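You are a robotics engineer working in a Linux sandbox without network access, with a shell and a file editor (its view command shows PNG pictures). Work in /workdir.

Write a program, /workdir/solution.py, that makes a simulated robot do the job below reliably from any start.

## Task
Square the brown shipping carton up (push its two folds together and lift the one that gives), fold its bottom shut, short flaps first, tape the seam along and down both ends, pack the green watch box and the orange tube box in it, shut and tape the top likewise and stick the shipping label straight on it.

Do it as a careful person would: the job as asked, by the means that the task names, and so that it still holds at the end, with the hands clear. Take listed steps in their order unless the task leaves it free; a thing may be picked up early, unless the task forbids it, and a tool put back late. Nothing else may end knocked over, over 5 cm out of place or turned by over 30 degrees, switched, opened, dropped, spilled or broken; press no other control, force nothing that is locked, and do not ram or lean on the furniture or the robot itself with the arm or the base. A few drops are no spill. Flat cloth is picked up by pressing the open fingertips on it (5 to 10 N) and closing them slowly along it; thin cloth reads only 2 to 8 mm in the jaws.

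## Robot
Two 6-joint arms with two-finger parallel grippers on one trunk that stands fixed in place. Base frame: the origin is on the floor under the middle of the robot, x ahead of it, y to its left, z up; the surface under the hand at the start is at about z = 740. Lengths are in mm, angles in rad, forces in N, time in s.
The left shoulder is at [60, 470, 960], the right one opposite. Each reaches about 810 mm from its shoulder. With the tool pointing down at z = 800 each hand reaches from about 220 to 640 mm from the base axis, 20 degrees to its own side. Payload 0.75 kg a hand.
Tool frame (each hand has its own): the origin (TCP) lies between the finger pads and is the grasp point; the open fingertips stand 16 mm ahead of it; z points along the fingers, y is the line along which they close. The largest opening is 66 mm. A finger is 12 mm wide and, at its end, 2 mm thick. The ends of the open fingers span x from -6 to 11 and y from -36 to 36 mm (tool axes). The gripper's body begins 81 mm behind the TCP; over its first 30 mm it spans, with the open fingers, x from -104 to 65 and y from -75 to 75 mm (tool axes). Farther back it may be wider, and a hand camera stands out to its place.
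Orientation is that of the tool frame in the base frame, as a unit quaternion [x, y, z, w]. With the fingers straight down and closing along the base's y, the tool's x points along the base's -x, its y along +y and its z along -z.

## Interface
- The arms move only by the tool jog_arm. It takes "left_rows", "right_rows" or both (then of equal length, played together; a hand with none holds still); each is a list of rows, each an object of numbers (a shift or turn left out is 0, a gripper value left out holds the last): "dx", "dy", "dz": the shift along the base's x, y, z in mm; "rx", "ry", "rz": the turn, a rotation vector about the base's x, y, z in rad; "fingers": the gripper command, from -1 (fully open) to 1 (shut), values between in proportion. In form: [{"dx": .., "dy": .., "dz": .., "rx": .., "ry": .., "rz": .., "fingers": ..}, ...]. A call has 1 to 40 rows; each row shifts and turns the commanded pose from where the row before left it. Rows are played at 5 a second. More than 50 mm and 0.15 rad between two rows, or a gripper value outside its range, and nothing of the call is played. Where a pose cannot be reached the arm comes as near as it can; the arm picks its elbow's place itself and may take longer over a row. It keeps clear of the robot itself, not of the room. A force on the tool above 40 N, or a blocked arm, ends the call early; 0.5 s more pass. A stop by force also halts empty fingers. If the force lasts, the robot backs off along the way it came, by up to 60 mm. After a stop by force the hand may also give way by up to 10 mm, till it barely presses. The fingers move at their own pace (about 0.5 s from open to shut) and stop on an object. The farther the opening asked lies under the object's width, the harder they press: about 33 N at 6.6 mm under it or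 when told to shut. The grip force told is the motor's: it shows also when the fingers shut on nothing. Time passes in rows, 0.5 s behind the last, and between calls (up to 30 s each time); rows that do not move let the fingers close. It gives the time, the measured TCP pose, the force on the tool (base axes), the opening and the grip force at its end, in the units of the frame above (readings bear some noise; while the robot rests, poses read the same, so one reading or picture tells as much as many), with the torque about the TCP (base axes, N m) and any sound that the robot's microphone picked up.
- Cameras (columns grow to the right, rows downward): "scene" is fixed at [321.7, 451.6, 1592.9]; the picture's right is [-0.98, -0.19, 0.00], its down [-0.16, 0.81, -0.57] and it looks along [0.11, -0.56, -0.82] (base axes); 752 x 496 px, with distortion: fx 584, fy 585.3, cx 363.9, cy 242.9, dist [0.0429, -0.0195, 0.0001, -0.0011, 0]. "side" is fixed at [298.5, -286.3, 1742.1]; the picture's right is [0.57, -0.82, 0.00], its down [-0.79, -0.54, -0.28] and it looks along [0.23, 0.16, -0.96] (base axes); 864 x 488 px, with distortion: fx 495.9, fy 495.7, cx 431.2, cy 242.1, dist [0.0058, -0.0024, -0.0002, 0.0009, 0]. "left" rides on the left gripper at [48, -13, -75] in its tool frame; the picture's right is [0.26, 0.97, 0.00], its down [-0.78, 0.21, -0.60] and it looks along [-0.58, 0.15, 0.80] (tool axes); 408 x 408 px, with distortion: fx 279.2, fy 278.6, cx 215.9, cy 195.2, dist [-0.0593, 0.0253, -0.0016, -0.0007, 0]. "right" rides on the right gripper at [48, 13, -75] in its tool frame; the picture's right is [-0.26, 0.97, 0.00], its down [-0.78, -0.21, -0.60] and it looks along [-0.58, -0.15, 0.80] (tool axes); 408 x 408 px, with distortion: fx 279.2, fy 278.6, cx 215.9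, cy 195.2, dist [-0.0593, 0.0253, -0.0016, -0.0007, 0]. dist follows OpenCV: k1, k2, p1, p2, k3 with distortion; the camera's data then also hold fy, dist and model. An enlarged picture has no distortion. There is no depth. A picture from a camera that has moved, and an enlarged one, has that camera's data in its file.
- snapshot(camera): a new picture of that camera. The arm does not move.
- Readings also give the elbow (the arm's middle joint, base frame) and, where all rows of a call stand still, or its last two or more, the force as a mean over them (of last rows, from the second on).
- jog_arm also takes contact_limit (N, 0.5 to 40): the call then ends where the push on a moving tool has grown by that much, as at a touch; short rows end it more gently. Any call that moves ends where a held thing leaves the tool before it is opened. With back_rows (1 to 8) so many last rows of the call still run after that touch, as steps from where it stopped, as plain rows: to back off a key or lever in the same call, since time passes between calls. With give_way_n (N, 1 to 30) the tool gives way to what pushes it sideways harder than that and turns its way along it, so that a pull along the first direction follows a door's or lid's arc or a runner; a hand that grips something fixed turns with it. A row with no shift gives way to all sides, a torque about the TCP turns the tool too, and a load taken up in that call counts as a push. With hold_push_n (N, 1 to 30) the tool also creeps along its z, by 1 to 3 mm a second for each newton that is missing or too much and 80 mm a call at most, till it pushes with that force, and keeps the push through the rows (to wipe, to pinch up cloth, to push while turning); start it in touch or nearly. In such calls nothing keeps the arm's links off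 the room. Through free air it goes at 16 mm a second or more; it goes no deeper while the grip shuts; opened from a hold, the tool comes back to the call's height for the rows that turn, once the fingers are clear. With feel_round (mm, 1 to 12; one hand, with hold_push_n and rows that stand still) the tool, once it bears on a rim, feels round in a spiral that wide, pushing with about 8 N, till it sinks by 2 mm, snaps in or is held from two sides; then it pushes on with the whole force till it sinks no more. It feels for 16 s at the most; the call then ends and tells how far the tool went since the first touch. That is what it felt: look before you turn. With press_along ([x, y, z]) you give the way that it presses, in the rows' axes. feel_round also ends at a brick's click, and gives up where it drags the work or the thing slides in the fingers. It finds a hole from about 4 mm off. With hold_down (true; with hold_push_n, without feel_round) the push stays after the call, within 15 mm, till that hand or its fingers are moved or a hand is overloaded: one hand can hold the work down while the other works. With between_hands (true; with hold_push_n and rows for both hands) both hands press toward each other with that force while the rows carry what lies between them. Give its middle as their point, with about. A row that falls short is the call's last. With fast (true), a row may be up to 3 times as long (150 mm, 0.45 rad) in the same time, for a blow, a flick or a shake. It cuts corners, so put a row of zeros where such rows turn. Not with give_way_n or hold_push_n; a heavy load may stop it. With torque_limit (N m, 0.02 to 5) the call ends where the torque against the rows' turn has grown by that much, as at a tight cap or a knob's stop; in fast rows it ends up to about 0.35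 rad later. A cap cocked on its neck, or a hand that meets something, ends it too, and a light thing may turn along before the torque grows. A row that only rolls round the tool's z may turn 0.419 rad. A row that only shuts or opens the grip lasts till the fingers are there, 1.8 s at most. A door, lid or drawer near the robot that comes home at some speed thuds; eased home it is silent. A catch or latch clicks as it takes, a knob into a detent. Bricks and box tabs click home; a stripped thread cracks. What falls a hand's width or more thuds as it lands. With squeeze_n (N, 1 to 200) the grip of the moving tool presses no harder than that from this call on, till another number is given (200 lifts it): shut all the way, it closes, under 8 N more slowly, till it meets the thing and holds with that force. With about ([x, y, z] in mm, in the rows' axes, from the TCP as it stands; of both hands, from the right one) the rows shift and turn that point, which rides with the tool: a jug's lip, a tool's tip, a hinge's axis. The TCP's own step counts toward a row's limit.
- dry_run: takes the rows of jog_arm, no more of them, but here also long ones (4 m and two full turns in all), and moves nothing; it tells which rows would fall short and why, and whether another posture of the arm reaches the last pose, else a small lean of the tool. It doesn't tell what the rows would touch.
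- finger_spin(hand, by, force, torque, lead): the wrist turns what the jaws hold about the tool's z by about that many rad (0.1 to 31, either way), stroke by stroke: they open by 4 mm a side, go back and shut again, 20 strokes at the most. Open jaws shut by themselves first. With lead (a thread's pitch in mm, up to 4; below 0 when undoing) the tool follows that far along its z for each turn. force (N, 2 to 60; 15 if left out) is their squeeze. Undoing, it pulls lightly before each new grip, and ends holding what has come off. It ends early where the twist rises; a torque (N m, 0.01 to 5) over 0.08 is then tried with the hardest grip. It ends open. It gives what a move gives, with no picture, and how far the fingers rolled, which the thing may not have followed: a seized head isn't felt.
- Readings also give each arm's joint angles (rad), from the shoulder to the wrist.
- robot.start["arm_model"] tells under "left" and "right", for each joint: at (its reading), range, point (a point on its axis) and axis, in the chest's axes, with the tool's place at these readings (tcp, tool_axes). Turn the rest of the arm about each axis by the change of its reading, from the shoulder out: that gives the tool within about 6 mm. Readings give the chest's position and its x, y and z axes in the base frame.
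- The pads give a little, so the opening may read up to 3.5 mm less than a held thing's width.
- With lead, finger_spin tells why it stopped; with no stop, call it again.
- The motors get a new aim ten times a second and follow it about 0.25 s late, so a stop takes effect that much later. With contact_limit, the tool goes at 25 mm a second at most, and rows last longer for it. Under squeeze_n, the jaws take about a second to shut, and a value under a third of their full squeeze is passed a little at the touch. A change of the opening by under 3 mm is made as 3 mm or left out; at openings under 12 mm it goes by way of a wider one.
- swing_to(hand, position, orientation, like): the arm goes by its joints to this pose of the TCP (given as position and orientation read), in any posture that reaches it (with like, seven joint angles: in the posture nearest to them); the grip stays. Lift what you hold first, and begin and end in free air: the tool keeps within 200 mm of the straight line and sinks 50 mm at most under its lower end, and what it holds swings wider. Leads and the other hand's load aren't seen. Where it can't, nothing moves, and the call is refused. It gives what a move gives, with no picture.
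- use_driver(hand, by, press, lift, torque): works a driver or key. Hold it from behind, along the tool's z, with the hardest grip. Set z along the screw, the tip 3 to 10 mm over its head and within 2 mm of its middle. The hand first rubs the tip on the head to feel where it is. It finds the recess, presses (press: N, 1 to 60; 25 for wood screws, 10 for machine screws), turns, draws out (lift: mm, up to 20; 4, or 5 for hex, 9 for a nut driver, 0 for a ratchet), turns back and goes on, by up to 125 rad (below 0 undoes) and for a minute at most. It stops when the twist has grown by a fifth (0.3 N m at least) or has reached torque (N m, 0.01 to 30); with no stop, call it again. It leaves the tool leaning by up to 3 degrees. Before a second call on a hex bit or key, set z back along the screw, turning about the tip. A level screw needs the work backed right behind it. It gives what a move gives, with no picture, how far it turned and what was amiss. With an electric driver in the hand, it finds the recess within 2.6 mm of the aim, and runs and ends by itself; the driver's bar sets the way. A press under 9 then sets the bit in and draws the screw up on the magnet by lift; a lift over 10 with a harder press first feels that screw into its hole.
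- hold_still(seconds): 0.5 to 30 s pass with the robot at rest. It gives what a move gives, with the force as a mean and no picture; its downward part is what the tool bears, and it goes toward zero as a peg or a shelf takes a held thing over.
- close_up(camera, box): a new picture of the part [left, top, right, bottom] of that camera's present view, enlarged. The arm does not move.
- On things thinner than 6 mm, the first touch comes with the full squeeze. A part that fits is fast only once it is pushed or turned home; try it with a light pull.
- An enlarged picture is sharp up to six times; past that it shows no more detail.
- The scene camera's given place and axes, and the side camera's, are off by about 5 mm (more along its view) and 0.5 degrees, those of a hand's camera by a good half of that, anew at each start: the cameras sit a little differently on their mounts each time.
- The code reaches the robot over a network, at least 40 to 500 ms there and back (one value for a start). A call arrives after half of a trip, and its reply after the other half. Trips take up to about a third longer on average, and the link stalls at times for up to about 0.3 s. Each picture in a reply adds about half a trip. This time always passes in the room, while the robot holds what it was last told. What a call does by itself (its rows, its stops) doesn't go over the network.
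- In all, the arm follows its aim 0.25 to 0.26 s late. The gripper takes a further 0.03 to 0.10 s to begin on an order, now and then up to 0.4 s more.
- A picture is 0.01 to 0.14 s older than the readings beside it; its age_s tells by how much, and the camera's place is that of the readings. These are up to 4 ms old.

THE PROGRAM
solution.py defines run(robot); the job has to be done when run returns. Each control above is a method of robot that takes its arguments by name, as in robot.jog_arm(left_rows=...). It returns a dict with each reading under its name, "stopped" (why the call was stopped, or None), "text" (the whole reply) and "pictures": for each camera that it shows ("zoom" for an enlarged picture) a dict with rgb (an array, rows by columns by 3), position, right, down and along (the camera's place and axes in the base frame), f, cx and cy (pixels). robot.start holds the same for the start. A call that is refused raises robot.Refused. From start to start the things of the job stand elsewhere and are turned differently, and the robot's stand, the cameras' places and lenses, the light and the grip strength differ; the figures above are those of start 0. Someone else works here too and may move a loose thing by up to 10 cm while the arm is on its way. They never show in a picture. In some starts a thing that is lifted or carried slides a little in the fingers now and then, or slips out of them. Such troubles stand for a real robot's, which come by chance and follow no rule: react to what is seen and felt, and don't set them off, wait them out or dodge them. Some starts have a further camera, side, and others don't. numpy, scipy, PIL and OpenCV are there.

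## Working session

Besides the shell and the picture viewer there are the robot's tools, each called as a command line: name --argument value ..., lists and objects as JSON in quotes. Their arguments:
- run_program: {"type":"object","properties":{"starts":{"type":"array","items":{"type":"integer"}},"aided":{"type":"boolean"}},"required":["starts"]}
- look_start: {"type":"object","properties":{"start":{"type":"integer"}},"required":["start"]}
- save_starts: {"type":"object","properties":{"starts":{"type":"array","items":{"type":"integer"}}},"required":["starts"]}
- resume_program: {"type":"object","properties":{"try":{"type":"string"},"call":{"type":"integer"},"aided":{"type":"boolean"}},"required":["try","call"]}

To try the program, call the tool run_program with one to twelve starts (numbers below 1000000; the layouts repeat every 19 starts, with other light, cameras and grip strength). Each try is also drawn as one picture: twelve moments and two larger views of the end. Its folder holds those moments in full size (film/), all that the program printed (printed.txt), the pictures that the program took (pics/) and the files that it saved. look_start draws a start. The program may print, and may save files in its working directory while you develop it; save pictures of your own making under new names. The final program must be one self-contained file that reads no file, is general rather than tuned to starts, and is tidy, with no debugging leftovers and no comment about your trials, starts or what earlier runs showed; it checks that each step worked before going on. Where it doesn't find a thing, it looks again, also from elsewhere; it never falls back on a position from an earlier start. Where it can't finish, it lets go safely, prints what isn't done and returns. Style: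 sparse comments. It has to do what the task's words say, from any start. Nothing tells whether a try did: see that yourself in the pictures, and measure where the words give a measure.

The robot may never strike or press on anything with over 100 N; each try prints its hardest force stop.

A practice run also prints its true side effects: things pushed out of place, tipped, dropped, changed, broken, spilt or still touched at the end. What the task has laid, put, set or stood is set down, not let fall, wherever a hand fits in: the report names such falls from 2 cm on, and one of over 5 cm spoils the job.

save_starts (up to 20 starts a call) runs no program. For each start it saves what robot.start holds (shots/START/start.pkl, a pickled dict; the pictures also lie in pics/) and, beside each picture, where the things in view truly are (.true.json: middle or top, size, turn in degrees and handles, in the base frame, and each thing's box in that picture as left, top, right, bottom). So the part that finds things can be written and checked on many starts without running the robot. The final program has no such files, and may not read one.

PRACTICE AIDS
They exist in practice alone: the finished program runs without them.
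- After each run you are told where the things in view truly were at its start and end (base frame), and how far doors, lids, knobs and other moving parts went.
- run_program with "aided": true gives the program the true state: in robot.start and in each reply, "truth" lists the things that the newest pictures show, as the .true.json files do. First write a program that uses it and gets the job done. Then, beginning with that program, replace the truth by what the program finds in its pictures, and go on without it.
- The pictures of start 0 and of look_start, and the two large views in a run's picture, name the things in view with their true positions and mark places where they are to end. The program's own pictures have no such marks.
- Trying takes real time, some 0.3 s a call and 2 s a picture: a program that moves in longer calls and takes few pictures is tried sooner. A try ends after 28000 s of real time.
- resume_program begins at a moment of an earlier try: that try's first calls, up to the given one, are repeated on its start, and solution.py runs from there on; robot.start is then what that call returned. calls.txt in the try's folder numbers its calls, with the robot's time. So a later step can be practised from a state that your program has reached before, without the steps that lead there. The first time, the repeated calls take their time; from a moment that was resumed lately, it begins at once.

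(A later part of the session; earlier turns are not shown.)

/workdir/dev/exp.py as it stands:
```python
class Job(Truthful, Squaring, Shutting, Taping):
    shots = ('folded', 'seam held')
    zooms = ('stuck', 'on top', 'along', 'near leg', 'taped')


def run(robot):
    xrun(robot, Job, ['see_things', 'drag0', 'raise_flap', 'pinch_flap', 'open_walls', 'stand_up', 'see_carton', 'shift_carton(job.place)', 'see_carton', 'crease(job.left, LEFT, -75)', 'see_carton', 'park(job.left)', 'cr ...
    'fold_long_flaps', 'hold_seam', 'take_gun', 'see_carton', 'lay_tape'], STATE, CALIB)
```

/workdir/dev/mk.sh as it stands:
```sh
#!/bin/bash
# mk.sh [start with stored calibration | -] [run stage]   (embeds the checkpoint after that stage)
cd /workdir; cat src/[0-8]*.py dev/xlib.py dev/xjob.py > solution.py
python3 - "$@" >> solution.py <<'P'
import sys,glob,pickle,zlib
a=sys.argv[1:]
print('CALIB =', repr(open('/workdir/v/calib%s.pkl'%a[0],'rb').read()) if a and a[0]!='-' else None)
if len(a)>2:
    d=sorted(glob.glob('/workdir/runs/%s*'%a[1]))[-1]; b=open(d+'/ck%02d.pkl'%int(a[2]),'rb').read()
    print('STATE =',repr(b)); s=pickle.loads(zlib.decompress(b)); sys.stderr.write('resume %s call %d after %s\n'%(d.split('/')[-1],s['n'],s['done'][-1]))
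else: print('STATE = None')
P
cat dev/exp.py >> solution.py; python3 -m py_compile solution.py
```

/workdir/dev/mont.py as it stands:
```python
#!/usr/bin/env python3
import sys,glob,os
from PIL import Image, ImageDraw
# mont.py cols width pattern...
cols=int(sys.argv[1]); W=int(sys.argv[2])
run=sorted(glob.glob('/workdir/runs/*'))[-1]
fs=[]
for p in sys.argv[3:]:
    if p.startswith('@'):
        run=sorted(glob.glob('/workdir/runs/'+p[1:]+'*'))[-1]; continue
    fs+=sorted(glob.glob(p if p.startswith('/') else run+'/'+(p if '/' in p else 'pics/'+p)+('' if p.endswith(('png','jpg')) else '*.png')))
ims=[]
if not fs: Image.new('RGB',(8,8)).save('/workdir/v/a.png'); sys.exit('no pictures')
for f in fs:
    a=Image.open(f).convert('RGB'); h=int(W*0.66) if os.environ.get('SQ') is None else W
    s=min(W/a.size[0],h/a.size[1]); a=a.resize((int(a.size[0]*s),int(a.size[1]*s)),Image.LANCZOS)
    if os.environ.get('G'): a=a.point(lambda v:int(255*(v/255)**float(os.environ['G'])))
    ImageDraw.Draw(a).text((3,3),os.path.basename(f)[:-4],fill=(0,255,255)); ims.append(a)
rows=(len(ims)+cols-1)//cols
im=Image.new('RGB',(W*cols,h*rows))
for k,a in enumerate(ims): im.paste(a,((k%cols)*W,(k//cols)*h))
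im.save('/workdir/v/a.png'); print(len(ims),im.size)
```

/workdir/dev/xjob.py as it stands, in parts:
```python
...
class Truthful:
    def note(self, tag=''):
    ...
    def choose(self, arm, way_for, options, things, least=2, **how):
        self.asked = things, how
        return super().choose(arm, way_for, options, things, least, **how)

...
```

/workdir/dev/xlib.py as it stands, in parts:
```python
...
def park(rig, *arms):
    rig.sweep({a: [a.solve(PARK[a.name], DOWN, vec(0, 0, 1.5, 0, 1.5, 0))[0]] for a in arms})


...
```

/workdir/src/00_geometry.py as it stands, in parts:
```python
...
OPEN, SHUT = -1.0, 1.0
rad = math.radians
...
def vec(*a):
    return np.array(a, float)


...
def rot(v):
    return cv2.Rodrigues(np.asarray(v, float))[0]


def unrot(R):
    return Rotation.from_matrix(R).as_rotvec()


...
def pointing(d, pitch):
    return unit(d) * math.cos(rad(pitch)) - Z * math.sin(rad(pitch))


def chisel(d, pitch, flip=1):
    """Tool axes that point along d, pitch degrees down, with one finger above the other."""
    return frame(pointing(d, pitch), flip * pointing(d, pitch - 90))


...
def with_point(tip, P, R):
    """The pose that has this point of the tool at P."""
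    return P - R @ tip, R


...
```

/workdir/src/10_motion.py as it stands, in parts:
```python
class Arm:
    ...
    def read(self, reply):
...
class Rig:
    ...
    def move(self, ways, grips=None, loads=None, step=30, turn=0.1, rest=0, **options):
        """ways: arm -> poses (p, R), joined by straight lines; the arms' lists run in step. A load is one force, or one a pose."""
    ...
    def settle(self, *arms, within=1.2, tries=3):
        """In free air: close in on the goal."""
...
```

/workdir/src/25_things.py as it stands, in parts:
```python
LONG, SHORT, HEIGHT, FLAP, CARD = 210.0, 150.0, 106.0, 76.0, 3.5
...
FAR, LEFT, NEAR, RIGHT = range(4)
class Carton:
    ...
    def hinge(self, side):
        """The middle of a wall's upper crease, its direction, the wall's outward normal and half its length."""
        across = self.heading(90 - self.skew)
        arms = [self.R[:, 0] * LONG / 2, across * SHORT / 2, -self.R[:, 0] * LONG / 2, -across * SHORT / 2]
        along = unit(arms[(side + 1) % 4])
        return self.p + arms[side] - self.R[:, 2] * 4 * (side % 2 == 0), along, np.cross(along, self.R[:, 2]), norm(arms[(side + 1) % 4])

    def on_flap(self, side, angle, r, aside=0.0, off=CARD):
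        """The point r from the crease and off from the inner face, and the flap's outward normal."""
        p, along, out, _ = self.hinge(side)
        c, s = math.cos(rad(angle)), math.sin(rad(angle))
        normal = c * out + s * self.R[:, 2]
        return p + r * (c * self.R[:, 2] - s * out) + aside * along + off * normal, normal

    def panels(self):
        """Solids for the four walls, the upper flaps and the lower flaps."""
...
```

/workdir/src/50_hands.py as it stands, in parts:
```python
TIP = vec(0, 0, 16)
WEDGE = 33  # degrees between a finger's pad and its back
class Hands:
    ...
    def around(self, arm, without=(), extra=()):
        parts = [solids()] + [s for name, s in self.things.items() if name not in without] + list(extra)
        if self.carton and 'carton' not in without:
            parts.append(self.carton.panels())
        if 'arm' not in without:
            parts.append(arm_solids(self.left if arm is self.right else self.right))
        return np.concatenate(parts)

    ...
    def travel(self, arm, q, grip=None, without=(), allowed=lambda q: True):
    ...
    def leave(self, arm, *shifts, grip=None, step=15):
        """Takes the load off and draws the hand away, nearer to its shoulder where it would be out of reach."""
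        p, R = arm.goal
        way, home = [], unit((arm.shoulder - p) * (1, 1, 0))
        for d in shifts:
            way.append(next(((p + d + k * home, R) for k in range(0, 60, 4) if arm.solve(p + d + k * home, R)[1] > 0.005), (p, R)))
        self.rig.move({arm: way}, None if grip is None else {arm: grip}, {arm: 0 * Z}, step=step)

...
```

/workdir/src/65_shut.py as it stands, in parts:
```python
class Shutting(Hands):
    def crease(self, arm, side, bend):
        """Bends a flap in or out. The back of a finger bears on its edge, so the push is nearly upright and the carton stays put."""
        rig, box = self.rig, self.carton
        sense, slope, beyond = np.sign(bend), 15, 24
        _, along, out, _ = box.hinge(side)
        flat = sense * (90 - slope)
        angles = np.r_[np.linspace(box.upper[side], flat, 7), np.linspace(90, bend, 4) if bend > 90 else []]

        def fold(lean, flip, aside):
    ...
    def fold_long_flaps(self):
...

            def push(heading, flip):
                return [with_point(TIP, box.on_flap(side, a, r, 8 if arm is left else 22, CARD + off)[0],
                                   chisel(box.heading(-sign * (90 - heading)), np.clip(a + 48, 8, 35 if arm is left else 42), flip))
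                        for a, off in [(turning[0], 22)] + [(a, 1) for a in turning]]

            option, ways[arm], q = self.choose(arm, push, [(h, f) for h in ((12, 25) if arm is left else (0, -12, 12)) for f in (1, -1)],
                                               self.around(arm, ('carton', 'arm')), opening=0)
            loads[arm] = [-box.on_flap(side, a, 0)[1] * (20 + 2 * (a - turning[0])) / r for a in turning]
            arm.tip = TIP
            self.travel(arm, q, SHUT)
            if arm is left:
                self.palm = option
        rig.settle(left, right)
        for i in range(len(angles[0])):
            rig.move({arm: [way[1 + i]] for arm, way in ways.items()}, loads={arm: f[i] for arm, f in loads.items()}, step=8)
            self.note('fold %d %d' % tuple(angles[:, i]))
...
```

resume_program --try "036_start0" --call 61 --aided true

```text
start 0: the program ran to its end; ended at 128 s after 13 calls; force stops 0; side effects: none; picture: runs/041_start0/film.png
truly, at the start (base frame, mm): brown shipping carton middle [430.0, -148.0, 742.0], turned -90.0 degrees; green watch box middle [455.0, 100.0, 770.0], turned -77.0 degrees; brown shipping carton inside top [383.0, -148.0, 818.0], turned -90.0 degrees; orange tube box middle [483.0, 223.0, 768.0], turned 162.0 degrees; shipping label middle [604.0, 140.0, 815.0], turned -90.0 degrees; brown shipping carton left bottom flap middle [343.0, -118.0, 748.0], turned to 0.0 degrees (shut 90.0, open 0.0); brown shipping carton front bottom flap middle [339.0, -148.0, 742.0], turned to 0.0 degrees (shut 90.0, open 0.0); brown shipping carton left wall middle [430.0, -118.0, 748.0], turned to 2.0 degrees (shut 90.0, open 0.0); brown shipping carton back bottom flap middle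 [340.0, -298.0, 751.0], turned to 0.0 degrees (shut 90.0, open 0.0); order board middle [420.0, 170.0, 744.0], turned -90.0 degrees; brown shipping carton back wall middle [431.0, -298.0, 751.0], turned to 178.0 degrees (shut 90.0, open 0.0); brown shipping carton left top flap middle [517.0, -117.0, 748.0], turned to 0.0 degrees (shut 90.0, open 0.0); brown shipping carton front top flap middle [522.0, -147.0, 742.0], turned to 0.0 degrees (shut 90.0, open 0.0); brown shipping carton back top flap middle [523.0, -297.0, 751.0], turned to 0.0 degrees (shut 90.0, open 0.0)
truly, at the end (base frame, mm): brown shipping carton middle [409.0, 48.0, 787.0], turned 171.0 degrees; green watch box middle [455.0, 100.0, 770.0], turned -78.0 degrees; brown shipping carton inside top [386.0, 93.0, 861.0], turned 171.0 degrees; orange tube box middle [483.0, 223.0, 768.0], turned 162.0 degrees; shipping label middle [604.0, 140.0, 815.0], turned -90.0 degrees; brown shipping carton left wall middle [449.0, 36.0, 877.0], turned to 62.2 degrees (shut 90.0, open 0.0); brown shipping carton left top flap middle [438.0, -50.0, 871.0], turned to -0.0 degrees (shut 90.0, open 0.0); brown shipping carton left bottom flap middle [460.0, 123.0, 883.0], turned to 0.3 degrees (shut 90.0, open 0.0); brown shipping carton back wall middle [294.0, 56.0, 888.0], turned to 117.8 degrees (shut 90.0, open 0.0); brown shipping carton back bottom flap middle [295.0, 136.0, 917.0], turned to -41.4 degrees (shut 90.0, open 0.0); brown shipping carton back top flap middle [282.0, -35.0, 881.0], turned to -0.2 degrees (shut 90.0, open 0.0); brown shipping carton front top flap middle [396.0, -42.0, 781.0], turned to 1.4 degrees (shut 90.0, open 0.0); brown shipping carton front bottom flap middle [420.0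, 138.0, 793.0], turned to 0.4 degrees (shut 90.0, open 0.0); brown shipping carton right wall middle [253.0, 68.0, 797.0], turned to 62.2 degrees (shut 90.0, open 0.0); brown shipping carton right top flap middle [242.0, -19.0, 791.0], turned to 0.1 degrees (shut 90.0, open 0.0); brown shipping carton right bottom flap middle [265.0, 154.0, 804.0], turned to -0.0 degrees (shut 90.0, open 0.0)
truly, parts that move: brown shipping carton left bottom flap turns from 90 (shut) to 0 (open) degrees: 0 at the start, 0 to 0.3 on the way, 0.3 at the end; brown shipping carton front bottom flap turns from 90 (shut) to 0 (open) degrees: 0 at the start, -0.2 to 0.4 on the way, 0.4 at the end; brown shipping carton left wall turns from 90 (shut) to 0 (open) degrees: 2 at the start, 2 to 77.9 on the way, 62.2 at the end; brown shipping carton back bottom flap turns from 90 (shut) to 0 (open) degrees: 0 at the start, -42.6 to 0 on the way, -41.4 at the end; brown shipping carton back wall turns from 90 (shut) to 0 (open) degrees: 178 at the start, 102.1 to 178 on the way, 117.8 at the end; brown shipping carton left top flap turns from 90 (shut) to 0 (open) degrees: 0 at the start, 0 to 0 on the way, -0 at the end; brown shipping carton front top flap turns from 90 (shut) to 0 (open) degrees: 0 at the start, 0 to 2.3 on the way, 1.4 at the end; brown shipping carton back top flap turns from 90 (shut) to 0 (open) degrees: 0 at the start, -0.2 to 0 on the way, -0.2 at the end
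```

```bash
cd /workdir && dev/lg | grep -v "  pose" | cut -c1-170; G=0.7 dev/mont.py 4 450 '*_zoom'
```

```text
== 9 crease(job.left, LEFT, -75) t=108 calls 61
  choose left fold room 20.0 (0, -1, 0) [0.77 0.56 1.05 0.6  1.08 0.6 ]
fold 0     t=115 L [17 48 64] [ 2 -1 10] R [  -9 -149   82] [ 1  1 -1] op 39.2 [401 -82 922] yaw 1 tilt 0 skew 12 [  0   0   0 -41] [0 1 0 0]
fold -12   t=117 L [18 49 62] [ 5 -4  6] R [ -10 -167   66] [ 2  1 -2] op 39.2 [401 -70 927] yaw 1 tilt 4 skew 12 [  0   0   0 -41] [0 1 0 0]
fold -24   t=118 L [17 50 61] [ 4 -3  5] R [  -9 -182   51] [ 1  1 -1] op 39.2 [401 -58 931] yaw 1 tilt 7 skew 12 [  0   0   0 -41] [0 1 0 0]
fold -37   t=120 L [18 50 59] [ 4 -2  6] R [  -9 -193   38] [ 1 -1 -2] op 39.2 [400 -48 933] yaw 1 tilt 10 skew 12 [  0   0   0 -41] [0 1 0 0]
fold -49   t=121 L [17 33 38] [ 5 -4  1] R [  -9 -222   -2] [ 0  0 -1] op 39.2 [400 -21 936] yaw 0 tilt 19 skew 12 [  0   0   0 -41] [0 1 0 0]
fold -62   t=123 L [18 34 36] [ 2 -1  4] R [  -9 -229  -15] [ 1  0 -1] op 39.2 [400 -12 937] yaw 0 tilt 21 skew 12 [  0   0   0 -41] [0 1 0 0]
fold -75   t=124 L [19 43 29] [1 0 1] R [  -1 -225  -60] [ 1  1 -1] op 39.2 [398 -10 934] yaw -1 tilt 33 skew 12 [  0   0   0 -41] [0 1 0 0]
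creased    t=128 L [ 417   13 1043] [ 0  0 -3] R [ 393 -232 1006] [ 1  1 -1] op 39.2 bbf=-42 ftf=2 lw=75 rw=75 [[417.0, 45.0, 784.0], 171.0, 16]
== 10 see_carton t=128 calls 73
TROUBLE carton fell
trouble    t=128 L [ 417   13 1043] [ 0  0 -3] R [ 393 -232 1006] [ 1  1 -1] op 39.2 bbf=-41 ftf=1 lw=68 rw=68 [[406.0, 48.0, 793.0], 171.0, 27]no pictures
```

```bash
cd /workdir
python3 - <<'E'
s=open('src/65_shut.py').read()
a=s.index('    def crease'); b=s.index('    def nip')
s=s[:a]+'''    def crease(self, bend, sides):
        """Bends flaps in or out; sides: arm -> side. The back of a finger bears on the flap's edge, so the push is nearly upright."""
        rig, box = self.rig, self.carton
        sense, slope, beyond, ways = np.sign(bend), 15, 24, {}
        angles = np.r_[np.linspace(0, sense * min(abs(bend), 90 - slope), 7), np.linspace(90, bend, 4) if bend > 90 else []]
        for arm, side in sides.items():
            _, along, out, _ = box.hinge(side)

            def fold(lean, flip, aside):
                way, R0 = [], rot(rad(lean) * pointing(sense * out, slope - 90)) @ chisel(sense * out, WEDGE + slope, flip)
                R1 = rot(rad(0.7 * lean) * out) @ chisel(out, 90, flip)
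                ahead = R0 @ vec(0, flip * math.sin(rad(WEDGE)), math.cos(rad(WEDGE))) * beyond
                for a in sense * np.maximum(sense * angles, sense * box.upper[side]):
                    past = max(0, a - 90 + slope)
                    edge = box.on_flap(side, a, FLAP, aside, CARD * (sense > 0))[0]
                    way.append(with_point(vec(0, -2 * flip, 16), edge + rot(-rad(past) * along) @ ahead, rot(past / 50 * unrot(R1 @ R0.T)) @ R0))
                return [(way[0][0] + 20 * Z, R0)] + way

            sign = -1 if side == NEAR else 1
            options = [(sign * l, f, sign * y) for l in (0, 15, 30, -15) for y in (0, -12, 12, -24) for f in (1, -1)]
            others = np.delete(box.panels(), [side, 4 + side], 0)
            _, ways[arm], q = self.choose(arm, fold, options, self.around(arm, ('carton',), [others]), -4, opening=0)
            arm.tip = TIP
            self.travel(arm, q, SHUT)
        rig.settle(*sides)
        rig.move({arm: way[1:2] for arm, way in ways.items()}, step=7)
        for i, a in enumerate(angles):
            rig.move({arm: [way[1 + i]] for arm, way in ways.items()}, loads=dict.fromkeys(sides, -np.interp(abs(a), (12, 40), (14, 3)) * Z), step=5, rest=2 * (i == 0))
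            self.note('fold %d' % a)
        rig.move({arm: way[-2:-5:-1] for arm, way in ways.items()}, loads=dict.fromkeys(sides, 0 * Z), step=12)
        for arm, side in sides.items():
            self.leave(arm, 30 * Z, 70 * Z)
            box.upper[side] = 0.55 * (bend - 11 * sense)
        self.note('creased')

'''+s[b:]
open('src/65_shut.py','w').write(s)
s=open('dev/exp.py').read()
s=s.replace("'crease(job.left, LEFT, -75)', 'see_carton', 'park(job.left)', ","").replace("crease(job.right, FAR, 125)","crease(125, {job.right: FAR})").replace("crease(job.right, NEAR, 125)","crease(125, {job.right: NEAR})")
s=s.replace("'fold_long_flaps', ","'crease(42, {job.right: LEFT})', 'see_carton', 'fold_long_flaps', ")
open('dev/exp.py','w').write(s)
E
dev/mk.sh 0 036 8 && python3 dev/sim.py 0 2>&1 | cut -c1-150 | grep "choose\|TROU\|cross\|Error" | tail -22
```

```text
  choose right fold room 4.4 (30, -1, -24) [ 0.76  0.34  1.42 -0.38  0.64 -0.95]
  choose right straddle room 9.0 (18, -1, 0) [ 0.69  0.63  0.9   0.18  1.35 -0.78]
  choose right fold room 11.5 (0, -1, 0) [0.82 0.53 1.1  0.61 1.88 2.59]
  choose right straddle room 12.2 (-18, 1, -12) [ 0.94  0.19  1.59  0.13  1.06 -0.57]
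  choose right fold room 20.0 (0, 1, 0) [0.78 0.5  1.14 0.58 1.02 0.5 ]
  choose left push room 20.0 (12, -1) [0.75 0.34 1.64 1.08 0.58 0.2 ]
  choose right push room 20.0 (0, 1) [ 0.14  0.39  2.09  1.55  1.37 -0.98]
cross 0.07527822054721589 0 41 [ 1.23 -0.24  2.35  0.65 -0.33  1.32]resume 036_start0 call 61 after see_carton
```

resume_program --try "036_start0" --call 61 --aided true

```text
start 0: the program ran to its end; ended at 244 s after 90 calls; force stops 0; side effects: post carton back bottom is still touched; picture: runs/042_start0/film.png
truly, at the start (base frame, mm): brown shipping carton middle [430.0, -148.0, 742.0], turned -90.0 degrees; green watch box middle [455.0, 100.0, 770.0], turned -77.0 degrees; brown shipping carton inside top [383.0, -148.0, 818.0], turned -90.0 degrees; orange tube box middle [483.0, 223.0, 768.0], turned 162.0 degrees; shipping label middle [604.0, 140.0, 815.0], turned -90.0 degrees; brown shipping carton left bottom flap middle [343.0, -118.0, 748.0], turned to 0.0 degrees (shut 90.0, open 0.0); brown shipping carton front bottom flap middle [339.0, -148.0, 742.0], turned to 0.0 degrees (shut 90.0, open 0.0); brown shipping carton left wall middle [430.0, -118.0, 748.0], turned to 2.0 degrees (shut 90.0, open 0.0); brown shipping carton back bottom flap middle [340.0, -298.0, 751.0], turned to 0.0 degrees (shut 90.0, open 0.0); order board middle [420.0, 170.0, 744.0], turned -90.0 degrees; brown shipping carton back wall middle [431.0, -298.0, 751.0], turned to 178.0 degrees (shut 90.0, open 0.0); brown shipping carton left top flap middle [517.0, -117.0, 748.0], turned to 0.0 degrees (shut 90.0, open 0.0); brown shipping carton front top flap middle [522.0, -147.0, 742.0], turned to 0.0 degrees (shut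 90.0, open 0.0); brown shipping carton back top flap middle [523.0, -297.0, 751.0], turned to 0.0 degrees (shut 90.0, open 0.0)
truly, at the end (base frame, mm): brown shipping carton middle [388.0, -82.0, 869.0], turned -174.0 degrees; green watch box middle [455.0, 100.0, 770.0], turned -77.0 degrees; brown shipping carton inside top [396.0, -158.0, 916.0], turned -174.0 degrees; orange tube box middle [483.0, 223.0, 768.0], turned 162.0 degrees; shipping label middle [604.0, 140.0, 815.0], turned -90.0 degrees; brown shipping carton front bottom flap middle [388.0, -83.0, 960.0], turned to 1.5 degrees (shut 90.0, open 0.0); brown shipping carton left bottom flap middle [461.0, -149.0, 918.0], turned to 90.1 degrees (shut 90.0, open 0.0); brown shipping carton back bottom flap middle [394.0, -197.0, 924.0], turned to 87.0 degrees (shut 90.0, open 0.0); brown shipping carton right bottom flap middle [325.0, -167.0, 917.0], turned to 91.6 degrees (shut 90.0, open 0.0); brown shipping carton left wall middle [499.0, -147.0, 869.0], turned to 87.4 degrees (shut 90.0, open 0.0); brown shipping carton back wall middle [398.0, -235.0, 869.0], turned to 92.6 degrees (shut 90.0, open 0.0); brown shipping carton right wall middle [287.0, -169.0, 869.0], turned to 87.4 degrees (shut 90.0, open 0.0); brown shipping carton front top flap middle [388.0, -81.0, 778.0], turned to -0.1 degrees (shut 90.0, open 0.0); brown shipping carton left top flap middle [499.0, -147.0, 782.0], turned to -0.0 degrees (shut 90.0, open 0.0); brown shipping carton right top flap middle [287.0, -169.0, 782.0], turned to 0.0 degrees (shut 90.0, open 0.0); order board middle [420.0, 170.0, 744.0], turned -90.0 degrees
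truly, parts that move: brown shipping carton left bottom flap turns from 90 (shut) to 0 (open) degrees: 0 at the start, 0 to 167.7 on the way, 90.1 at the end; brown shipping carton front bottom flap turns from 90 (shut) to 0 (open) degrees: 0 at the start, -8 to 11 on the way, 1.5 at the end; brown shipping carton left wall turns from 90 (shut) to 0 (open) degrees: 2 at the start, 2 to 87.7 on the way, 87.4 at the end; brown shipping carton back bottom flap turns from 90 (shut) to 0 (open) degrees: 0 at the start, -40.7 to 87 on the way, 87 at the end; brown shipping carton back wall turns from 90 (shut) to 0 (open) degrees: 178 at the start, 92.3 to 178 on the way, 92.6 at the end; brown shipping carton left top flap turns from 90 (shut) to 0 (open) degrees: 0 at the start, 0 to 0 on the way, -0 at the end; brown shipping carton front top flap turns from 90 (shut) to 0 (open) degrees: 0 at the start, -2 to 4.6 on the way, -0.1 at the end; brown shipping carton back top flap turns from 90 (shut) to 0 (open) degrees: 0 at the start, -2.2 to 4.9 on the way, 3.8 at the end
```

```bash
cd /workdir && dev/lg | grep -v "  pose" | cut -c1-170; G=0.7 dev/mont.py 4 450 '*_zoom'
```

```text
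== 9 crease(125, {job.right: FAR}) t=108 calls 61
  choose right fold room 4.4 (30, -1, -24) [ 0.76  0.34  1.42 -0.38  0.64 -0.95]
fold 0     t=119 R [125 -18  63] [ 0  0 10] op 0.0 [401 -82 922] yaw 1 tilt 0 skew 12 [  1   0   0 -41] [0 1 0 0]
fold 12    t=120 R [112 -15  62] [6 5 6] op 0.0 [400 -84 922] yaw 1 tilt 0 skew 12 [ 12   0   0 -41] [0 0 0 1]
fold 25    t=122 R [110 -14  62] [5 4 5] op 0.0 [391 -84 922] yaw 1 tilt 0 skew 12 [ 13   0   0 -41] [0 0 0 1]
fold 37    t=123 R [110 -13  63] [6 3 5] op 0.0 [379 -82 922] yaw 1 tilt 0 skew 16 [ 12  -1   0 -41] [0 0 0 1]
fold 50    t=124 R [100 -10  60] [ 4  2 10] op 0.0 [378 -81 922] yaw 1 tilt 0 skew 16 [ 20  -3   0 -41] [0 1 0 0]
fold 62    t=126 R [84 -5 52] [-1 -1 14] op 0.0 [378 -76 922] yaw 1 tilt 0 skew 15 [ 35  -8   0 -41] [ 0  5  0 -2]
fold 75    t=128 R [ 70 -10  19] [0 1 4] op 0.0 [384 -56 922] yaw -12 tilt 0 skew 4 [ 63  -2   0 -41] [0 2 0 0]
fold 90    t=129 R [ 75 -11  14] [-2 -3 10] op 0.0 [384 -56 922] yaw -12 tilt 0 skew 4 [ 66  -2   0 -41] [0 1 0 0]
fold 101   t=130 R [ 74 -11  -4] [-1 -3  4] op 0.0 [383 -57 922] yaw -12 tilt 0 skew 2 [100  -2   0 -41] [0 0 0 2]
fold 113   t=131 R [ 76 -10 -17] [-4 -2  5] op 0.0 [384 -56 922] yaw -12 tilt 0 skew 2 [124  -2   0 -41] [0 0 0 1]
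fold 125   t=133 R [ 66  -9 -31] [-5 -3  2] op 0.0 [392 -60 922] yaw -12 tilt 0 skew 3 [130  -2   0 -41] [0 0 0 1]
creased    t=136 R [48 -6 65] [-1  1 -3] op 0.0 [404 -66 922] yaw -11 tilt 0 skew 3 [ 69  -1   0 -41] [0 0 0 1]
== 10 see_carton t=136 calls 79
seen       t=136 R [48 -6 65] [-1  1 -3] op 0.0 [404 -66 922] yaw -11 tilt 0 skew 3 [ 69  -1   0 -41] [0 0 0 1]
== 11 nip(FAR) t=136 calls 80
  choose right straddle room 11.9 (18, -1, 12) [ 0.7   0.67  0.84  0.17  1.37 -0.73]
astride    t=142 R [ 80  13 -35] [0 1 4] op 59.9 [404 -66 922] yaw -11 tilt 0 skew 3 [122  -1   0 -41] [0 1 0 1]
nip 0.3    t=144 R [ 88  13 -39] [-4 -3  2] op 44.0 [400 -66 922] yaw -10 tilt 0 skew 3 [134  -1   0 -41] [0 1 0 1]
  NOTE stopped in row 4 (right hand): the held thing left the tool; the commanded pose is now the measured one
nip 0.7    t=146 R [ 96  13 -40] [4 2 2] op 27.8 [400 -66 922] yaw -8 tilt 0 skew 5 [148  -1   0 -41] [0 1 0 1]
  NOTE stopped in row 5 (right hand): the held thing left the tool; the commanded pose is now the measured one
nip 1.0    t=148 R [105  12 -40] [-1  0  1] op 11.5 [398 -69 925] yaw -8 tilt 2 skew 5 [168  -1   0 -41] [0 1 0 1]
nipped     t=151 R [83 14 47] [-4 -2 -2] op 59.9 [404 -72 922] yaw -8 tilt 0 skew 3 [111  -1   0 -41] [0 1 0 1]
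== 12 see_carton t=151 calls 88
seen       t=151 R [83 14 47] [-4 -2 -2] op 59.9 [404 -72 922] yaw -8 tilt 0 skew 3 [111  -1   0 -41] [0 1 0 1]
== 13 crease(125, {job.right: NEAR}) t=151 calls 89
  choose right fold room 11.5 (0, -1, 0) [0.85 0.64 0.92 0.64 1.92 2.66]
fold 0     t=161 R [-130    0   63] [1 0 1] op 0.0 [404 -72 922] yaw -8 tilt 0 skew 3 [111  -1   0 -41] [0 1 0 1]
fold 12    t=163 R [-120   -1   62] [-7 -5  4] op 0.0 [404 -70 922] yaw -9 tilt 0 skew 3 [101  -1   8 -41] [0 1 0 0]
fold 25    t=164 R [-113   -2   61] [-7 -5  2] op 0.0 [410 -70 922] yaw -9 tilt 0 skew 3 [ 90  -1  13 -41] [0 2 0 0]
fold 37    t=166 R [-100   -3   58] [-6 -5  4] op 0.0 [412 -70 922] yaw -8 tilt 0 skew 2 [ 90  -1  23 -41] [0 2 0 0]
fold 50    t=167 R [-84  -3  49] [-6 -4  3] op 0.0 [412 -70 922] yaw -9 tilt 0 skew 2 [ 90  -1  37 -41] [0 1 0 1]
fold 62    t=169 R [-73  -6  33] [-7 -7  3] op 0.0 [412 -70 922] yaw -9 tilt 0 skew 2 [ 90  -1  52 -41] [0 1 0 1]
fold 75    t=170 R [-65  -6  21] [0 0 5] op 0.0 [412 -70 922] yaw -9 tilt 0 skew 2 [ 90  -1  63 -41] [0 2 0 1]
fold 90    t=171 R [-63  -6   4] [7 4 5] op 0.0 [412 -70 922] yaw -9 tilt 0 skew 2 [ 90  -1  83 -41] [0 2 0 1]
fold 101   t=173 R [-63  -6  -6] [5 5 4] op 0.0 [412 -70 922] yaw -9 tilt 0 skew 2 [ 90  -1  96 -41] [0 2 0 1]
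fold 113   t=174 R [-65  -6 -17] [4 4 4] op 0.0 [412 -70 922] yaw -8 tilt 0 skew 2 [ 90  -1 110 -41] [0 2 0 1]
fold 125   t=175 R [-68  -5 -27] [3 5 4] op 0.0 [412 -70 922] yaw -9 tilt 0 skew 2 [ 90  -1 125 -41] [0 2 0 0]
creased    t=179 R [-61  -5  74] [-7 -6 -4] op 0.0 [410 -68 922] yaw -8 tilt 0 skew 3 [ 90  -1  64 -41] [0 1 0 1]
== 14 see_carton t=179 calls 105
seen       t=179 R [-61  -5  74] [-7 -6 -4] op 0.0 [410 -68 922] yaw -8 tilt 0 skew 3 [ 90  -1  64 -41] [0 1 0 1]
== 15 nip(NEAR) t=179 calls 106
  choose right straddle room 12.7 (-18, 1, -12) [ 0.96  0.3   1.45  0.13  1.1  -0.56]
astride    t=189 R [-80  11 -34] [0 1 4] op 59.9 [410 -68 922] yaw -8 tilt 0 skew 3 [ 90  -1 122 -41] [0 1 0 1]
nip 0.3    t=191 R [-85  11 -37] [ 3  3 -1] op 43.7 [409 -70 922] yaw -8 tilt 0 skew 3 [ 90  -1 133 -41] [0 1 0 1]
  NOTE stopped in row 4 (right hand): the held thing left the tool; the commanded pose is now the measured one
nip 0.7    t=193 R [-93  11 -38] [0 1 0] op 27.8 [411 -70 922] yaw -8 tilt 0 skew 3 [ 90  -1 147 -41] [0 1 0 1]
  NOTE stopped in row 5 (right hand): the held thing left the tool; the commanded pose is now the measured one
nip 1.0    t=195 R [-102   12  -38] [0 0 0] op 11.5 [414 -70 922] yaw -8 tilt 0 skew 3 [ 90  -1 168 -41] [0 1 0 1]
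nipped     t=198 R [-79  10  42] [-1  1 -2] op 60.3 [408 -68 922] yaw -8 tilt 0 skew 3 [ 90  -1  94 -41] [0 1 0 1]
== 16 see_carton t=198 calls 114
seen       t=198 R [-79  10  42] [-1  1 -2] op 60.3 [408 -68 922] yaw -8 tilt 0 skew 3 [ 90  -1  94 -41] [0 1 0 1]
== 17 crease(42, {job.right: LEFT}) t=198 calls 115
  choose right fold room 20.0 (0, 1, 0) [0.82 0.51 1.13 0.48 0.92 0.7 ]
fold 0     t=208 R [  2 103  66] [ 1  1 10] op 0.0 [408 -68 922] yaw -8 tilt 0 skew 3 [ 90  -1  94 -41] [0 1 0 1]
fold 7     t=209 R [ 2 94 66] [5 6 7] op 0.0 [407 -70 922] yaw -8 tilt 0 skew 3 [ 90   6  94 -41] [0 0 0 2]
fold 14    t=210 R [ 2 91 65] [6 7 6] op 0.0 [406 -74 922] yaw -8 tilt 0 skew 3 [ 90   8  92 -41] [ 0 -2  0  3]
fold 21    t=211 R [ 2 91 66] [4 6 6] op 0.0 [404 -82 922] yaw -8 tilt 0 skew 3 [ 90   8  92 -41] [ 0 -2  0  4]
fold 28    t=212 R [ 2 91 66] [5 6 7] op 0.0 [402 -88 922] yaw -8 tilt 0 skew 3 [ 90   8  92 -41] [ 0 -2  0  4]
fold 35    t=213 R [ 3 90 66] [4 6 6] op 0.0 [402 -94 922] yaw -8 tilt 0 skew 3 [ 90   9  92 -41] [ 0 -2  0  4]
fold 42    t=214 R [ 2 87 66] [4 5 8] op 0.0 [402 -97 922] yaw -8 tilt 0 skew 3 [ 90  11  92 -41] [ 0 -2  0  5]
creased    t=217 R [  5 107 126] [ 0  0 -2] op 0.0 [ 402 -100  922] yaw -8 tilt 0 skew 3 [ 90   1  92 -41] [ 0 -1  0  2]
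== 18 see_carton t=217 calls 129
seen       t=217 R [  5 107 126] [ 0  0 -2] op 0.0 [ 402 -100  922] yaw -8 tilt 0 skew 3 [ 90   1  92 -41] [ 0 -1  0  2]
== 19 fold_long_flaps t=217 calls 130
  choose left push room 20.0 (12, -1) [0.7  0.41 1.55 1.1  0.75 0.08]
  choose right push room 20.0 (0, 1) [ 0.1   0.32  2.24  1.66  1.32 -1.05]
fold 1 -40 t=229 L [-2 81 56] [-4  4  0] R [  17 -113   38] [-1 -1 -4] op 0.0 [ 401 -101  922] yaw -7 tilt 0 skew 3 [ 90   1  92 -41] [ 0 -1  0  2]
fold 11 -29 t=230 L [ 5 79 55] [-4  5  0] R [  18 -102   42] [ 0 -2 -2] op 0.0 [ 398 -107  922] yaw -5 tilt 0 skew 3 [ 90   3  92 -28] [ 0 -1  0  2]
fold 22 -19 t=231 L [13 76 53] [-4  6  0] R [ 18 -91  45] [ 0 -3 -2] op 0.0 [ 397 -112  922] yaw -2 tilt 0 skew 3 [ 90   6  92 -13] [ 0 -1  0  2]
fold 33 -8 t=232 L [19 75 49] [-4  7  1] R [ 18 -71  49] [ 1 -3 -2] op 0.0 [ 393 -121  922] yaw 1 tilt 0 skew 3 [90  7 92 11] [ 0 -1  0  2]
fold 43 2  t=233 L [18 76 41] [-4  7  1] R [ 19 -53  49] [-4 -4  0] op 0.0 [ 393 -131  922] yaw 1 tilt 0 skew 3 [90  6 92 30] [ 0 -1  0  1]
fold 45 12 t=234 L [19 76 40] [-5  7  0] R [ 20 -43  49] [-3 -5  0] op 0.0 [ 394 -132  922] yaw 1 tilt 0 skew 3 [90  7 92 38] [0 0 0 1]
fold 45 23 t=236 L [19 76 40] [-4  8  0] R [ 21 -34  47] [-4 -6  1] op 0.0 [ 394 -132  922] yaw 2 tilt 0 skew 3 [90  7 92 46] [0 0 0 1]
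fold 45 34 t=237 L [19 76 40] [-4  8  0] R [ 22 -25  42] [-3 -7  2] op 0.0 [ 394 -132  922] yaw 2 tilt 0 skew 3 [90  7 92 54] [0 0 0 1]
fold 45 45 t=238 L [20 75 40] [-4  7  0] R [ 23 -15  36] [-3 -5  1] op 0.0 [ 394 -132  922] yaw 2 tilt 0 skew 3 [90  7 92 62] [0 0 0 1]
fold 56 56 t=239 L [20 78 31] [-4  4  0] R [25  9 29] [-3 -3  2] op 0.0 [ 391 -145  922] yaw 5 tilt 0 skew 3 [90  3 92 65] [0 0 0 3]
fold 67 67 t=240 L [22 79 22] [-4  6  1] R [27 19 21] [-3 -2  4] op 0.0 [ 392 -150  922] yaw 5 tilt 0 skew 3 [90  3 92 69] [0 0 0 4]
fold 78 78 t=241 L [22 80 12] [-3  6  1] R [29 26 10] [ 0 -1  5] op 0.0 [ 392 -154  922] yaw 6 tilt 0 skew 3 [90  3 92 78] [0 0 0 4]
fold 90 90 t=242 L [23 80  2] [0 2 2] R [29 30  0] [1 0 6] op 0.0 [ 394 -156  922] yaw 6 tilt 0 skew 3 [90  2 92 85] [0 0 0 4]
folded     t=244 L [19 81 -5] [-2  2  1] R [29 30 -3] [2 1 6] op 0.0 [ 393 -158  922] yaw 6 tilt 0 skew 3 [90  2 92 87] [0 0 0 4]
seen       t=244 L [19 81 -5] [-2  2  1] R [29 30 -3] [2 1 6] op 0.0 [ 393 -158  922] yaw 6 tilt 0 skew 3 [90  2 92 87] [0 0 0 4]
TROUBLE the flaps are not shut
trouble    t=244 L [19 81 -5] [-2  2  1] R [29 30 -3] [2 1 6] op 0.0 [ 393 -158  922] yaw 6 tilt 0 skew 3 [90  2 92 87] [0 0 0 4]no pictures
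```

```bash
cd /workdir
python3 - <<'E'
s=open('src/65_shut.py').read()
s=s.replace("np.interp(abs(a), (12, 40), (14, 3))","np.interp(abs(a), (22, 50), (22, 4))")
s=s.replace("(20 + 2 * (a - turning[0])) / r","min(260, 20 + 7 * (a - turning[0])) / r")
open('src/65_shut.py','w').write(s)
s=open('dev/exp.py').read()
s=s.replace("crease(42,","crease(55,")
open('dev/exp.py','w').write(s)
E
dev/mk.sh 0 042 16
```

```text
resume 042_start0 call 115 after see_carton
```

resume_program --try "042_start0" --call 115 --aided true

```text
start 0: the program ran to its end; ended at 292 s after 65 calls; force stops 0; side effects: post carton back bottom is still touched; post carton front bottom is still touched; post gun is still touched; picture: runs/043_start0/film.png
truly, at the start (base frame, mm): brown shipping carton middle [430.0, -148.0, 742.0], turned -90.0 degrees; green watch box middle [455.0, 100.0, 770.0], turned -77.0 degrees; brown shipping carton inside top [383.0, -148.0, 818.0], turned -90.0 degrees; orange tube box middle [483.0, 223.0, 768.0], turned 162.0 degrees; shipping label middle [604.0, 140.0, 815.0], turned -90.0 degrees; brown shipping carton left bottom flap middle [343.0, -118.0, 748.0], turned to 0.0 degrees (shut 90.0, open 0.0); brown shipping carton front bottom flap middle [339.0, -148.0, 742.0], turned to 0.0 degrees (shut 90.0, open 0.0); brown shipping carton left wall middle [430.0, -118.0, 748.0], turned to 2.0 degrees (shut 90.0, open 0.0); brown shipping carton back bottom flap middle [340.0, -298.0, 751.0], turned to 0.0 degrees (shut 90.0, open 0.0); order board middle [420.0, 170.0, 744.0], turned -90.0 degrees; brown shipping carton back wall middle [431.0, -298.0, 751.0], turned to 178.0 degrees (shut 90.0, open 0.0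); brown shipping carton left top flap middle [517.0, -117.0, 748.0], turned to 0.0 degrees (shut 90.0, open 0.0); brown shipping carton front top flap middle [522.0, -147.0, 742.0], turned to 0.0 degrees (shut 90.0, open 0.0); brown shipping carton back top flap middle [523.0, -297.0, 751.0], turned to 0.0 degrees (shut 90.0, open 0.0)
truly, at the end (base frame, mm): brown shipping carton middle [401.0, 29.0, 865.0], turned 172.0 degrees; green watch box middle [455.0, 100.0, 770.0], turned -77.0 degrees; brown shipping carton inside top [391.0, -46.0, 914.0], turned 172.0 degrees; orange tube box middle [483.0, 223.0, 768.0], turned 162.0 degrees; shipping label middle [604.0, 140.0, 815.0], turned -90.0 degrees; brown shipping carton front bottom flap middle [396.0, -7.0, 919.0], turned to 89.7 degrees (shut 90.0, open 0.0); brown shipping carton back bottom flap middle [387.0, -84.0, 921.0], turned to 90.3 degrees (shut 90.0, open 0.0); brown shipping carton right bottom flap middle [324.0, -36.0, 915.0], turned to 91.6 degrees (shut 90.0, open 0.0); brown shipping carton left bottom flap middle [460.0, -56.0, 916.0], turned to 90.5 degrees (shut 90.0, open 0.0); red tape gun middle [374.0, -79.0, 1067.0], turned -1.0 degrees; brown shipping carton back wall middle [381.0, -123.0, 869.0], turned to 89.7 degrees (shut 90.0, open 0.0); brown shipping carton right wall middle [286.0, -33.0, 867.0], turned to 90.3 degrees (shut 90.0, open 0.0); brown shipping carton left wall middle [497.0, -62.0, 867.0], turned to 90.3 degrees (shut 90.0, open 0.0); brown shipping carton front top flap middle [399.0, 15.0, 776.0], turned to 18.7 degrees (shut 90.0, open 0.0); brown shipping carton back top flap middle [381.0, -127.0, 778.0], turned to -1.8 degrees (shut 90.0, open 0.0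); brown shipping carton right top flap middle [285.0, -35.0, 780.0], turned to 0.0 degrees (shut 90.0, open 0.0)
truly, parts that move: brown shipping carton left bottom flap turns from 90 (shut) to 0 (open) degrees: 0 at the start, 0 to 167.7 on the way, 90.5 at the end; brown shipping carton front bottom flap turns from 90 (shut) to 0 (open) degrees: 0 at the start, -8 to 90 on the way, 89.7 at the end; brown shipping carton left wall turns from 90 (shut) to 0 (open) degrees: 2 at the start, 2 to 90.3 on the way, 90.3 at the end; brown shipping carton back bottom flap turns from 90 (shut) to 0 (open) degrees: 0 at the start, -40.7 to 90.4 on the way, 90.3 at the end; brown shipping carton back wall turns from 90 (shut) to 0 (open) degrees: 178 at the start, 89.7 to 178 on the way, 89.7 at the end; brown shipping carton left top flap turns from 90 (shut) to 0 (open) degrees: 0 at the start, 0 to 0 on the way, -0 at the end; brown shipping carton front top flap turns from 90 (shut) to 0 (open) degrees: 0 at the start, -2.7 to 18.7 on the way, 18.7 at the end; brown shipping carton back top flap turns from 90 (shut) to 0 (open) degrees: 0 at the start, -2.2 to 4.5 on the way, -1.8 at the end
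```

```bash
cd /workdir && dev/lg | grep -v "  pose" | cut -c1-170; G=0.7 dev/mont.py 4 450 '*_zoom'
```

```text
== 17 crease(55, {job.right: LEFT}) t=198 calls 115
  choose right fold room 20.0 (0, 1, 0) [0.82 0.51 1.13 0.48 0.92 0.7 ]
fold 0     t=207 R [  2 103  66] [ 4  3 16] op 0.0 [407 -68 922] yaw -8 tilt 0 skew 3 [ 90  -1  94 -41] [0 1 0 1]
fold 9     t=208 R [ 2 89 65] [ 4  5 11] op 0.0 [407 -70 922] yaw -8 tilt 0 skew 3 [ 90   9  94 -41] [ 0 -1  0  2]
fold 18    t=210 R [ 2 82 63] [ 5  5 10] op 0.0 [406 -74 922] yaw -9 tilt 0 skew 2 [ 90  15  92 -41] [ 0 -3  0  4]
fold 27    t=211 R [ 2 71 60] [ 4  4 10] op 0.0 [406 -74 922] yaw -8 tilt 0 skew 2 [ 90  24  92 -41] [ 0 -3  0  4]
fold 36    t=212 R [ 2 62 55] [3 4 8] op 0.0 [406 -74 922] yaw -8 tilt 0 skew 2 [ 90  32  92 -41] [ 0 -3  0  4]
fold 45    t=214 R [ 2 56 52] [4 5 6] op 0.0 [406 -74 922] yaw -8 tilt 0 skew 2 [ 90  37  92 -41] [ 0 -3  0  4]
fold 55    t=215 R [ 1 50 48] [3 3 5] op 0.0 [406 -74 922] yaw -8 tilt 0 skew 2 [ 90  42  92 -41] [ 0 -2  0  4]
creased    t=218 R [  4  76 124] [ 0  0 -2] op 0.0 [406 -76 922] yaw -9 tilt 0 skew 3 [ 90  19  92 -41] [0 0 0 2]
== 18 see_carton t=218 calls 129
seen       t=218 R [  4  76 124] [ 0  0 -2] op 0.0 [406 -76 922] yaw -9 tilt 0 skew 3 [ 90  19  92 -41] [0 0 0 2]
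== 19 fold_long_flaps t=218 calls 130
  choose left push room 20.0 (12, -1) [0.68 0.4  1.54 1.09 0.78 0.08]
  choose right push room 20.0 (0, 1) [ 0.17  0.32  2.24  1.73  1.27 -1.06]
fold 18 -40 t=230 L [-5 64 53] [-3  3  0] R [  16 -114   36] [ 0  0 -4] op 0.0 [406 -76 922] yaw -8 tilt 0 skew 3 [ 90  19  92 -41] [0 0 0 2]
fold 29 -29 t=231 L [ 1 62 51] [-3  5  2] R [  16 -102   41] [ 0 -2 -3] op 0.0 [404 -82 922] yaw -7 tilt 0 skew 3 [ 90  23  92 -28] [0 0 0 2]
fold 40 -19 t=232 L [ 1 54 46] [-3  7  3] R [ 16 -92  46] [ 0 -2 -4] op 0.0 [404 -84 922] yaw -6 tilt 0 skew 3 [ 90  32  92 -14] [0 0 0 2]
fold 45 -8 t=233 L [ 1 51 44] [-2  6  4] R [ 15 -79  49] [ 1 -2 -3] op 0.0 [404 -84 922] yaw -6 tilt 0 skew 3 [90 35 92  1] [0 0 0 2]
fold 45 2  t=234 L [ 1 51 44] [-2  6  3] R [ 15 -69  50] [-3 -5  0] op 0.0 [404 -84 922] yaw -6 tilt 0 skew 3 [90 35 92 12] [0 0 0 2]
fold 45 12 t=236 L [ 1 51 44] [-2  6  2] R [ 15 -60  50] [-4 -4  1] op 0.0 [404 -84 922] yaw -6 tilt 0 skew 3 [90 35 92 22] [0 0 0 2]
fold 45 23 t=237 L [ 2 51 44] [-2  7  3] R [ 15 -52  46] [-4 -5  2] op 0.0 [404 -84 922] yaw -6 tilt 0 skew 3 [90 35 92 31] [0 0 0 2]
fold 45 34 t=238 L [ 2 50 44] [-2  6  2] R [ 15 -44  40] [-5 -6  2] op 0.0 [405 -84 922] yaw -6 tilt 0 skew 2 [90 35 92 42] [0 0 0 2]
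fold 45 45 t=239 L [ 1 50 44] [-1  6  3] R [ 15 -37  34] [-5 -6  2] op 0.0 [407 -84 922] yaw -5 tilt 0 skew 2 [90 36 92 52] [0 0 0 1]
fold 56 56 t=240 L [ 1 42 38] [-4  7  4] R [ 15 -31  27] [-4 -6  3] op 0.0 [407 -83 922] yaw -5 tilt 0 skew 2 [90 47 92 63] [0 1 0 0]
fold 67 67 t=241 L [ 1 37 31] [-2  5  6] R [ 17 -25  19] [-4 -5  3] op 0.0 [407 -82 922] yaw -5 tilt 0 skew 2 [90 56 92 73] [0 1 0 0]
fold 78 78 t=242 L [ 1 31 20] [-3  5  5] R [ 17 -22   9] [-3 -5  4] op 0.0 [407 -81 922] yaw -5 tilt 0 skew 2 [90 70 92 83] [ 0  2  0 -1]
fold 90 90 t=243 L [ 1 28 10] [ 1 -1  7] R [ 19 -18   3] [-1 -2  8] op 0.0 [407 -82 922] yaw -5 tilt 0 skew 2 [90 82 92 90] [0 2 0 0]
folded     t=244 L [ 0 28  5] [-1  2  6] R [ 19 -18   2] [ 1 -2 12] op 0.0 [407 -81 922] yaw -5 tilt 0 skew 2 [90 88 92 90] [ 0  2  0 -1]
seen       t=244 L [ 0 28  5] [-1  2  6] R [ 19 -18   2] [ 1 -2 12] op 0.0 [407 -81 922] yaw -5 tilt 0 skew 2 [90 88 92 90] [ 0  2  0 -1]
== 20 hold_seam t=244 calls 151
palm       t=248 L [  2 -17   2] [-3  5 11] R [ 19 -18   2] [-1 -3 12] op 0.0 [407 -82 922] yaw -5 tilt 0 skew 2 [91 87 92 90] [0 2 0 0]
seam held  t=250 L [  1 -17   2] [-2  3 10] R [ 17 -76  60] [ 4  2 -1] op 0.0 [407 -82 922] yaw -5 tilt 0 skew 2 [90 87 92 90] [0 1 0 0]
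== 21 take_gun t=250 calls 154
gun        t=265 L [  1 -16   2] [ 0  2 10] op 21.8 [407 -84 922] yaw -5 tilt 0 skew 2 [90 87 92 90] [0 0 0 1]
== 22 see_carton t=265 calls 164
seen       t=265 L [  1 -16   2] [ 0  2 10] op 21.8 [407 -84 922] yaw -5 tilt 0 skew 2 [90 87 92 90] [0 0 0 1]
== 23 lay_tape t=265 calls 165
cross 0.07754307464407562 45 41 [ 1.13 -0.13  2.24  0.64 -0.33  1.33]
ready      t=274 L [  1 -16   2] [0 1 9] R [143   0 -58] [ 9  5 -4] op 21.8 [407 -84 922] yaw -5 tilt 0 skew 2 [90 87 92 90] [0 0 0 1]
stuck      t=276 L [  1 -16   2] [0 2 9] R [121  -1 -57] [12  4 -3] op 21.8 [407 -84 922] yaw -5 tilt 0 skew 2 [90 87 92 90] [0 0 0 1]
far leg    t=279 L [  1 -16   2] [-1  1  9] R [119  -2  -5] [ 4  1 -6] op 21.8 [407 -84 922] yaw -5 tilt 0 skew 2 [90 87 92 90] [0 0 0 1]
  NOTE heard: rip
corner     t=281 L [  1 -17   2] [1 1 9] R [115  -7   1] [ 9  5 -1] op 21.8 [406 -84 922] yaw -5 tilt 0 skew 2 [90 87 92 90] [0 0 0 2]
  NOTE heard: rip
on top     t=285 L [  5 -17   2] [ 0  0 10] R [74  2  7] [6 3 1] op 22.2 [394 -88 922] yaw -2 tilt 0 skew -0 [90 90 92 90] [0 0 0 3]
aside      t=288 L [3 0 2] [ 4 -8  4] R [ 76 -29   9] [2 3 2] op 21.8 [392 -46 920] yaw -8 tilt 2 skew -0 [90 90 92 90] [ 0 19  0 -2]
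before     t=290 L [3 0 2] [ 3 -7  4] R [ 65 -31   9] [5 2 1] op 21.8 [392 -46 920] yaw -8 tilt 2 skew -0 [90 90 92 90] [ 0 19  0 -2]
[ 0.83 -0.08  1.86  0.67  0.36  1.57] [ 0.84 -0.09  1.85  0.61  0.38  1.62]
  NOTE right hand out of reach, approached as far as the arm can: row 3 (row 3: the arm can't take that pose from this posture; short by 13.0 mm and 0.052 rad)
[ 0.97 -0.15  2.07  0.92  0.04  1.21] [ 0.97 -0.15  2.07  0.92  0.04  1.21]
after      t=292 L [3 0 2] [ 3 -6  4] R [ 61 -29   9] [4 4 1] op 21.8 [391 -45 920] yaw -8 tilt 2 skew -0 [90 90 92 90] [ 0 19  0 -2]
TROUBLE the right hand cannot reach [ 312.  -68. 1084.]
trouble    t=292 L [3 0 2] [ 3 -6  4] R [ 61 -29   9] [4 4 1] op 21.8 [391 -45 920] yaw -8 tilt 2 skew -0 [90 90 92 90] [ 0 19  0 -2]
4 (1800, 297)
```

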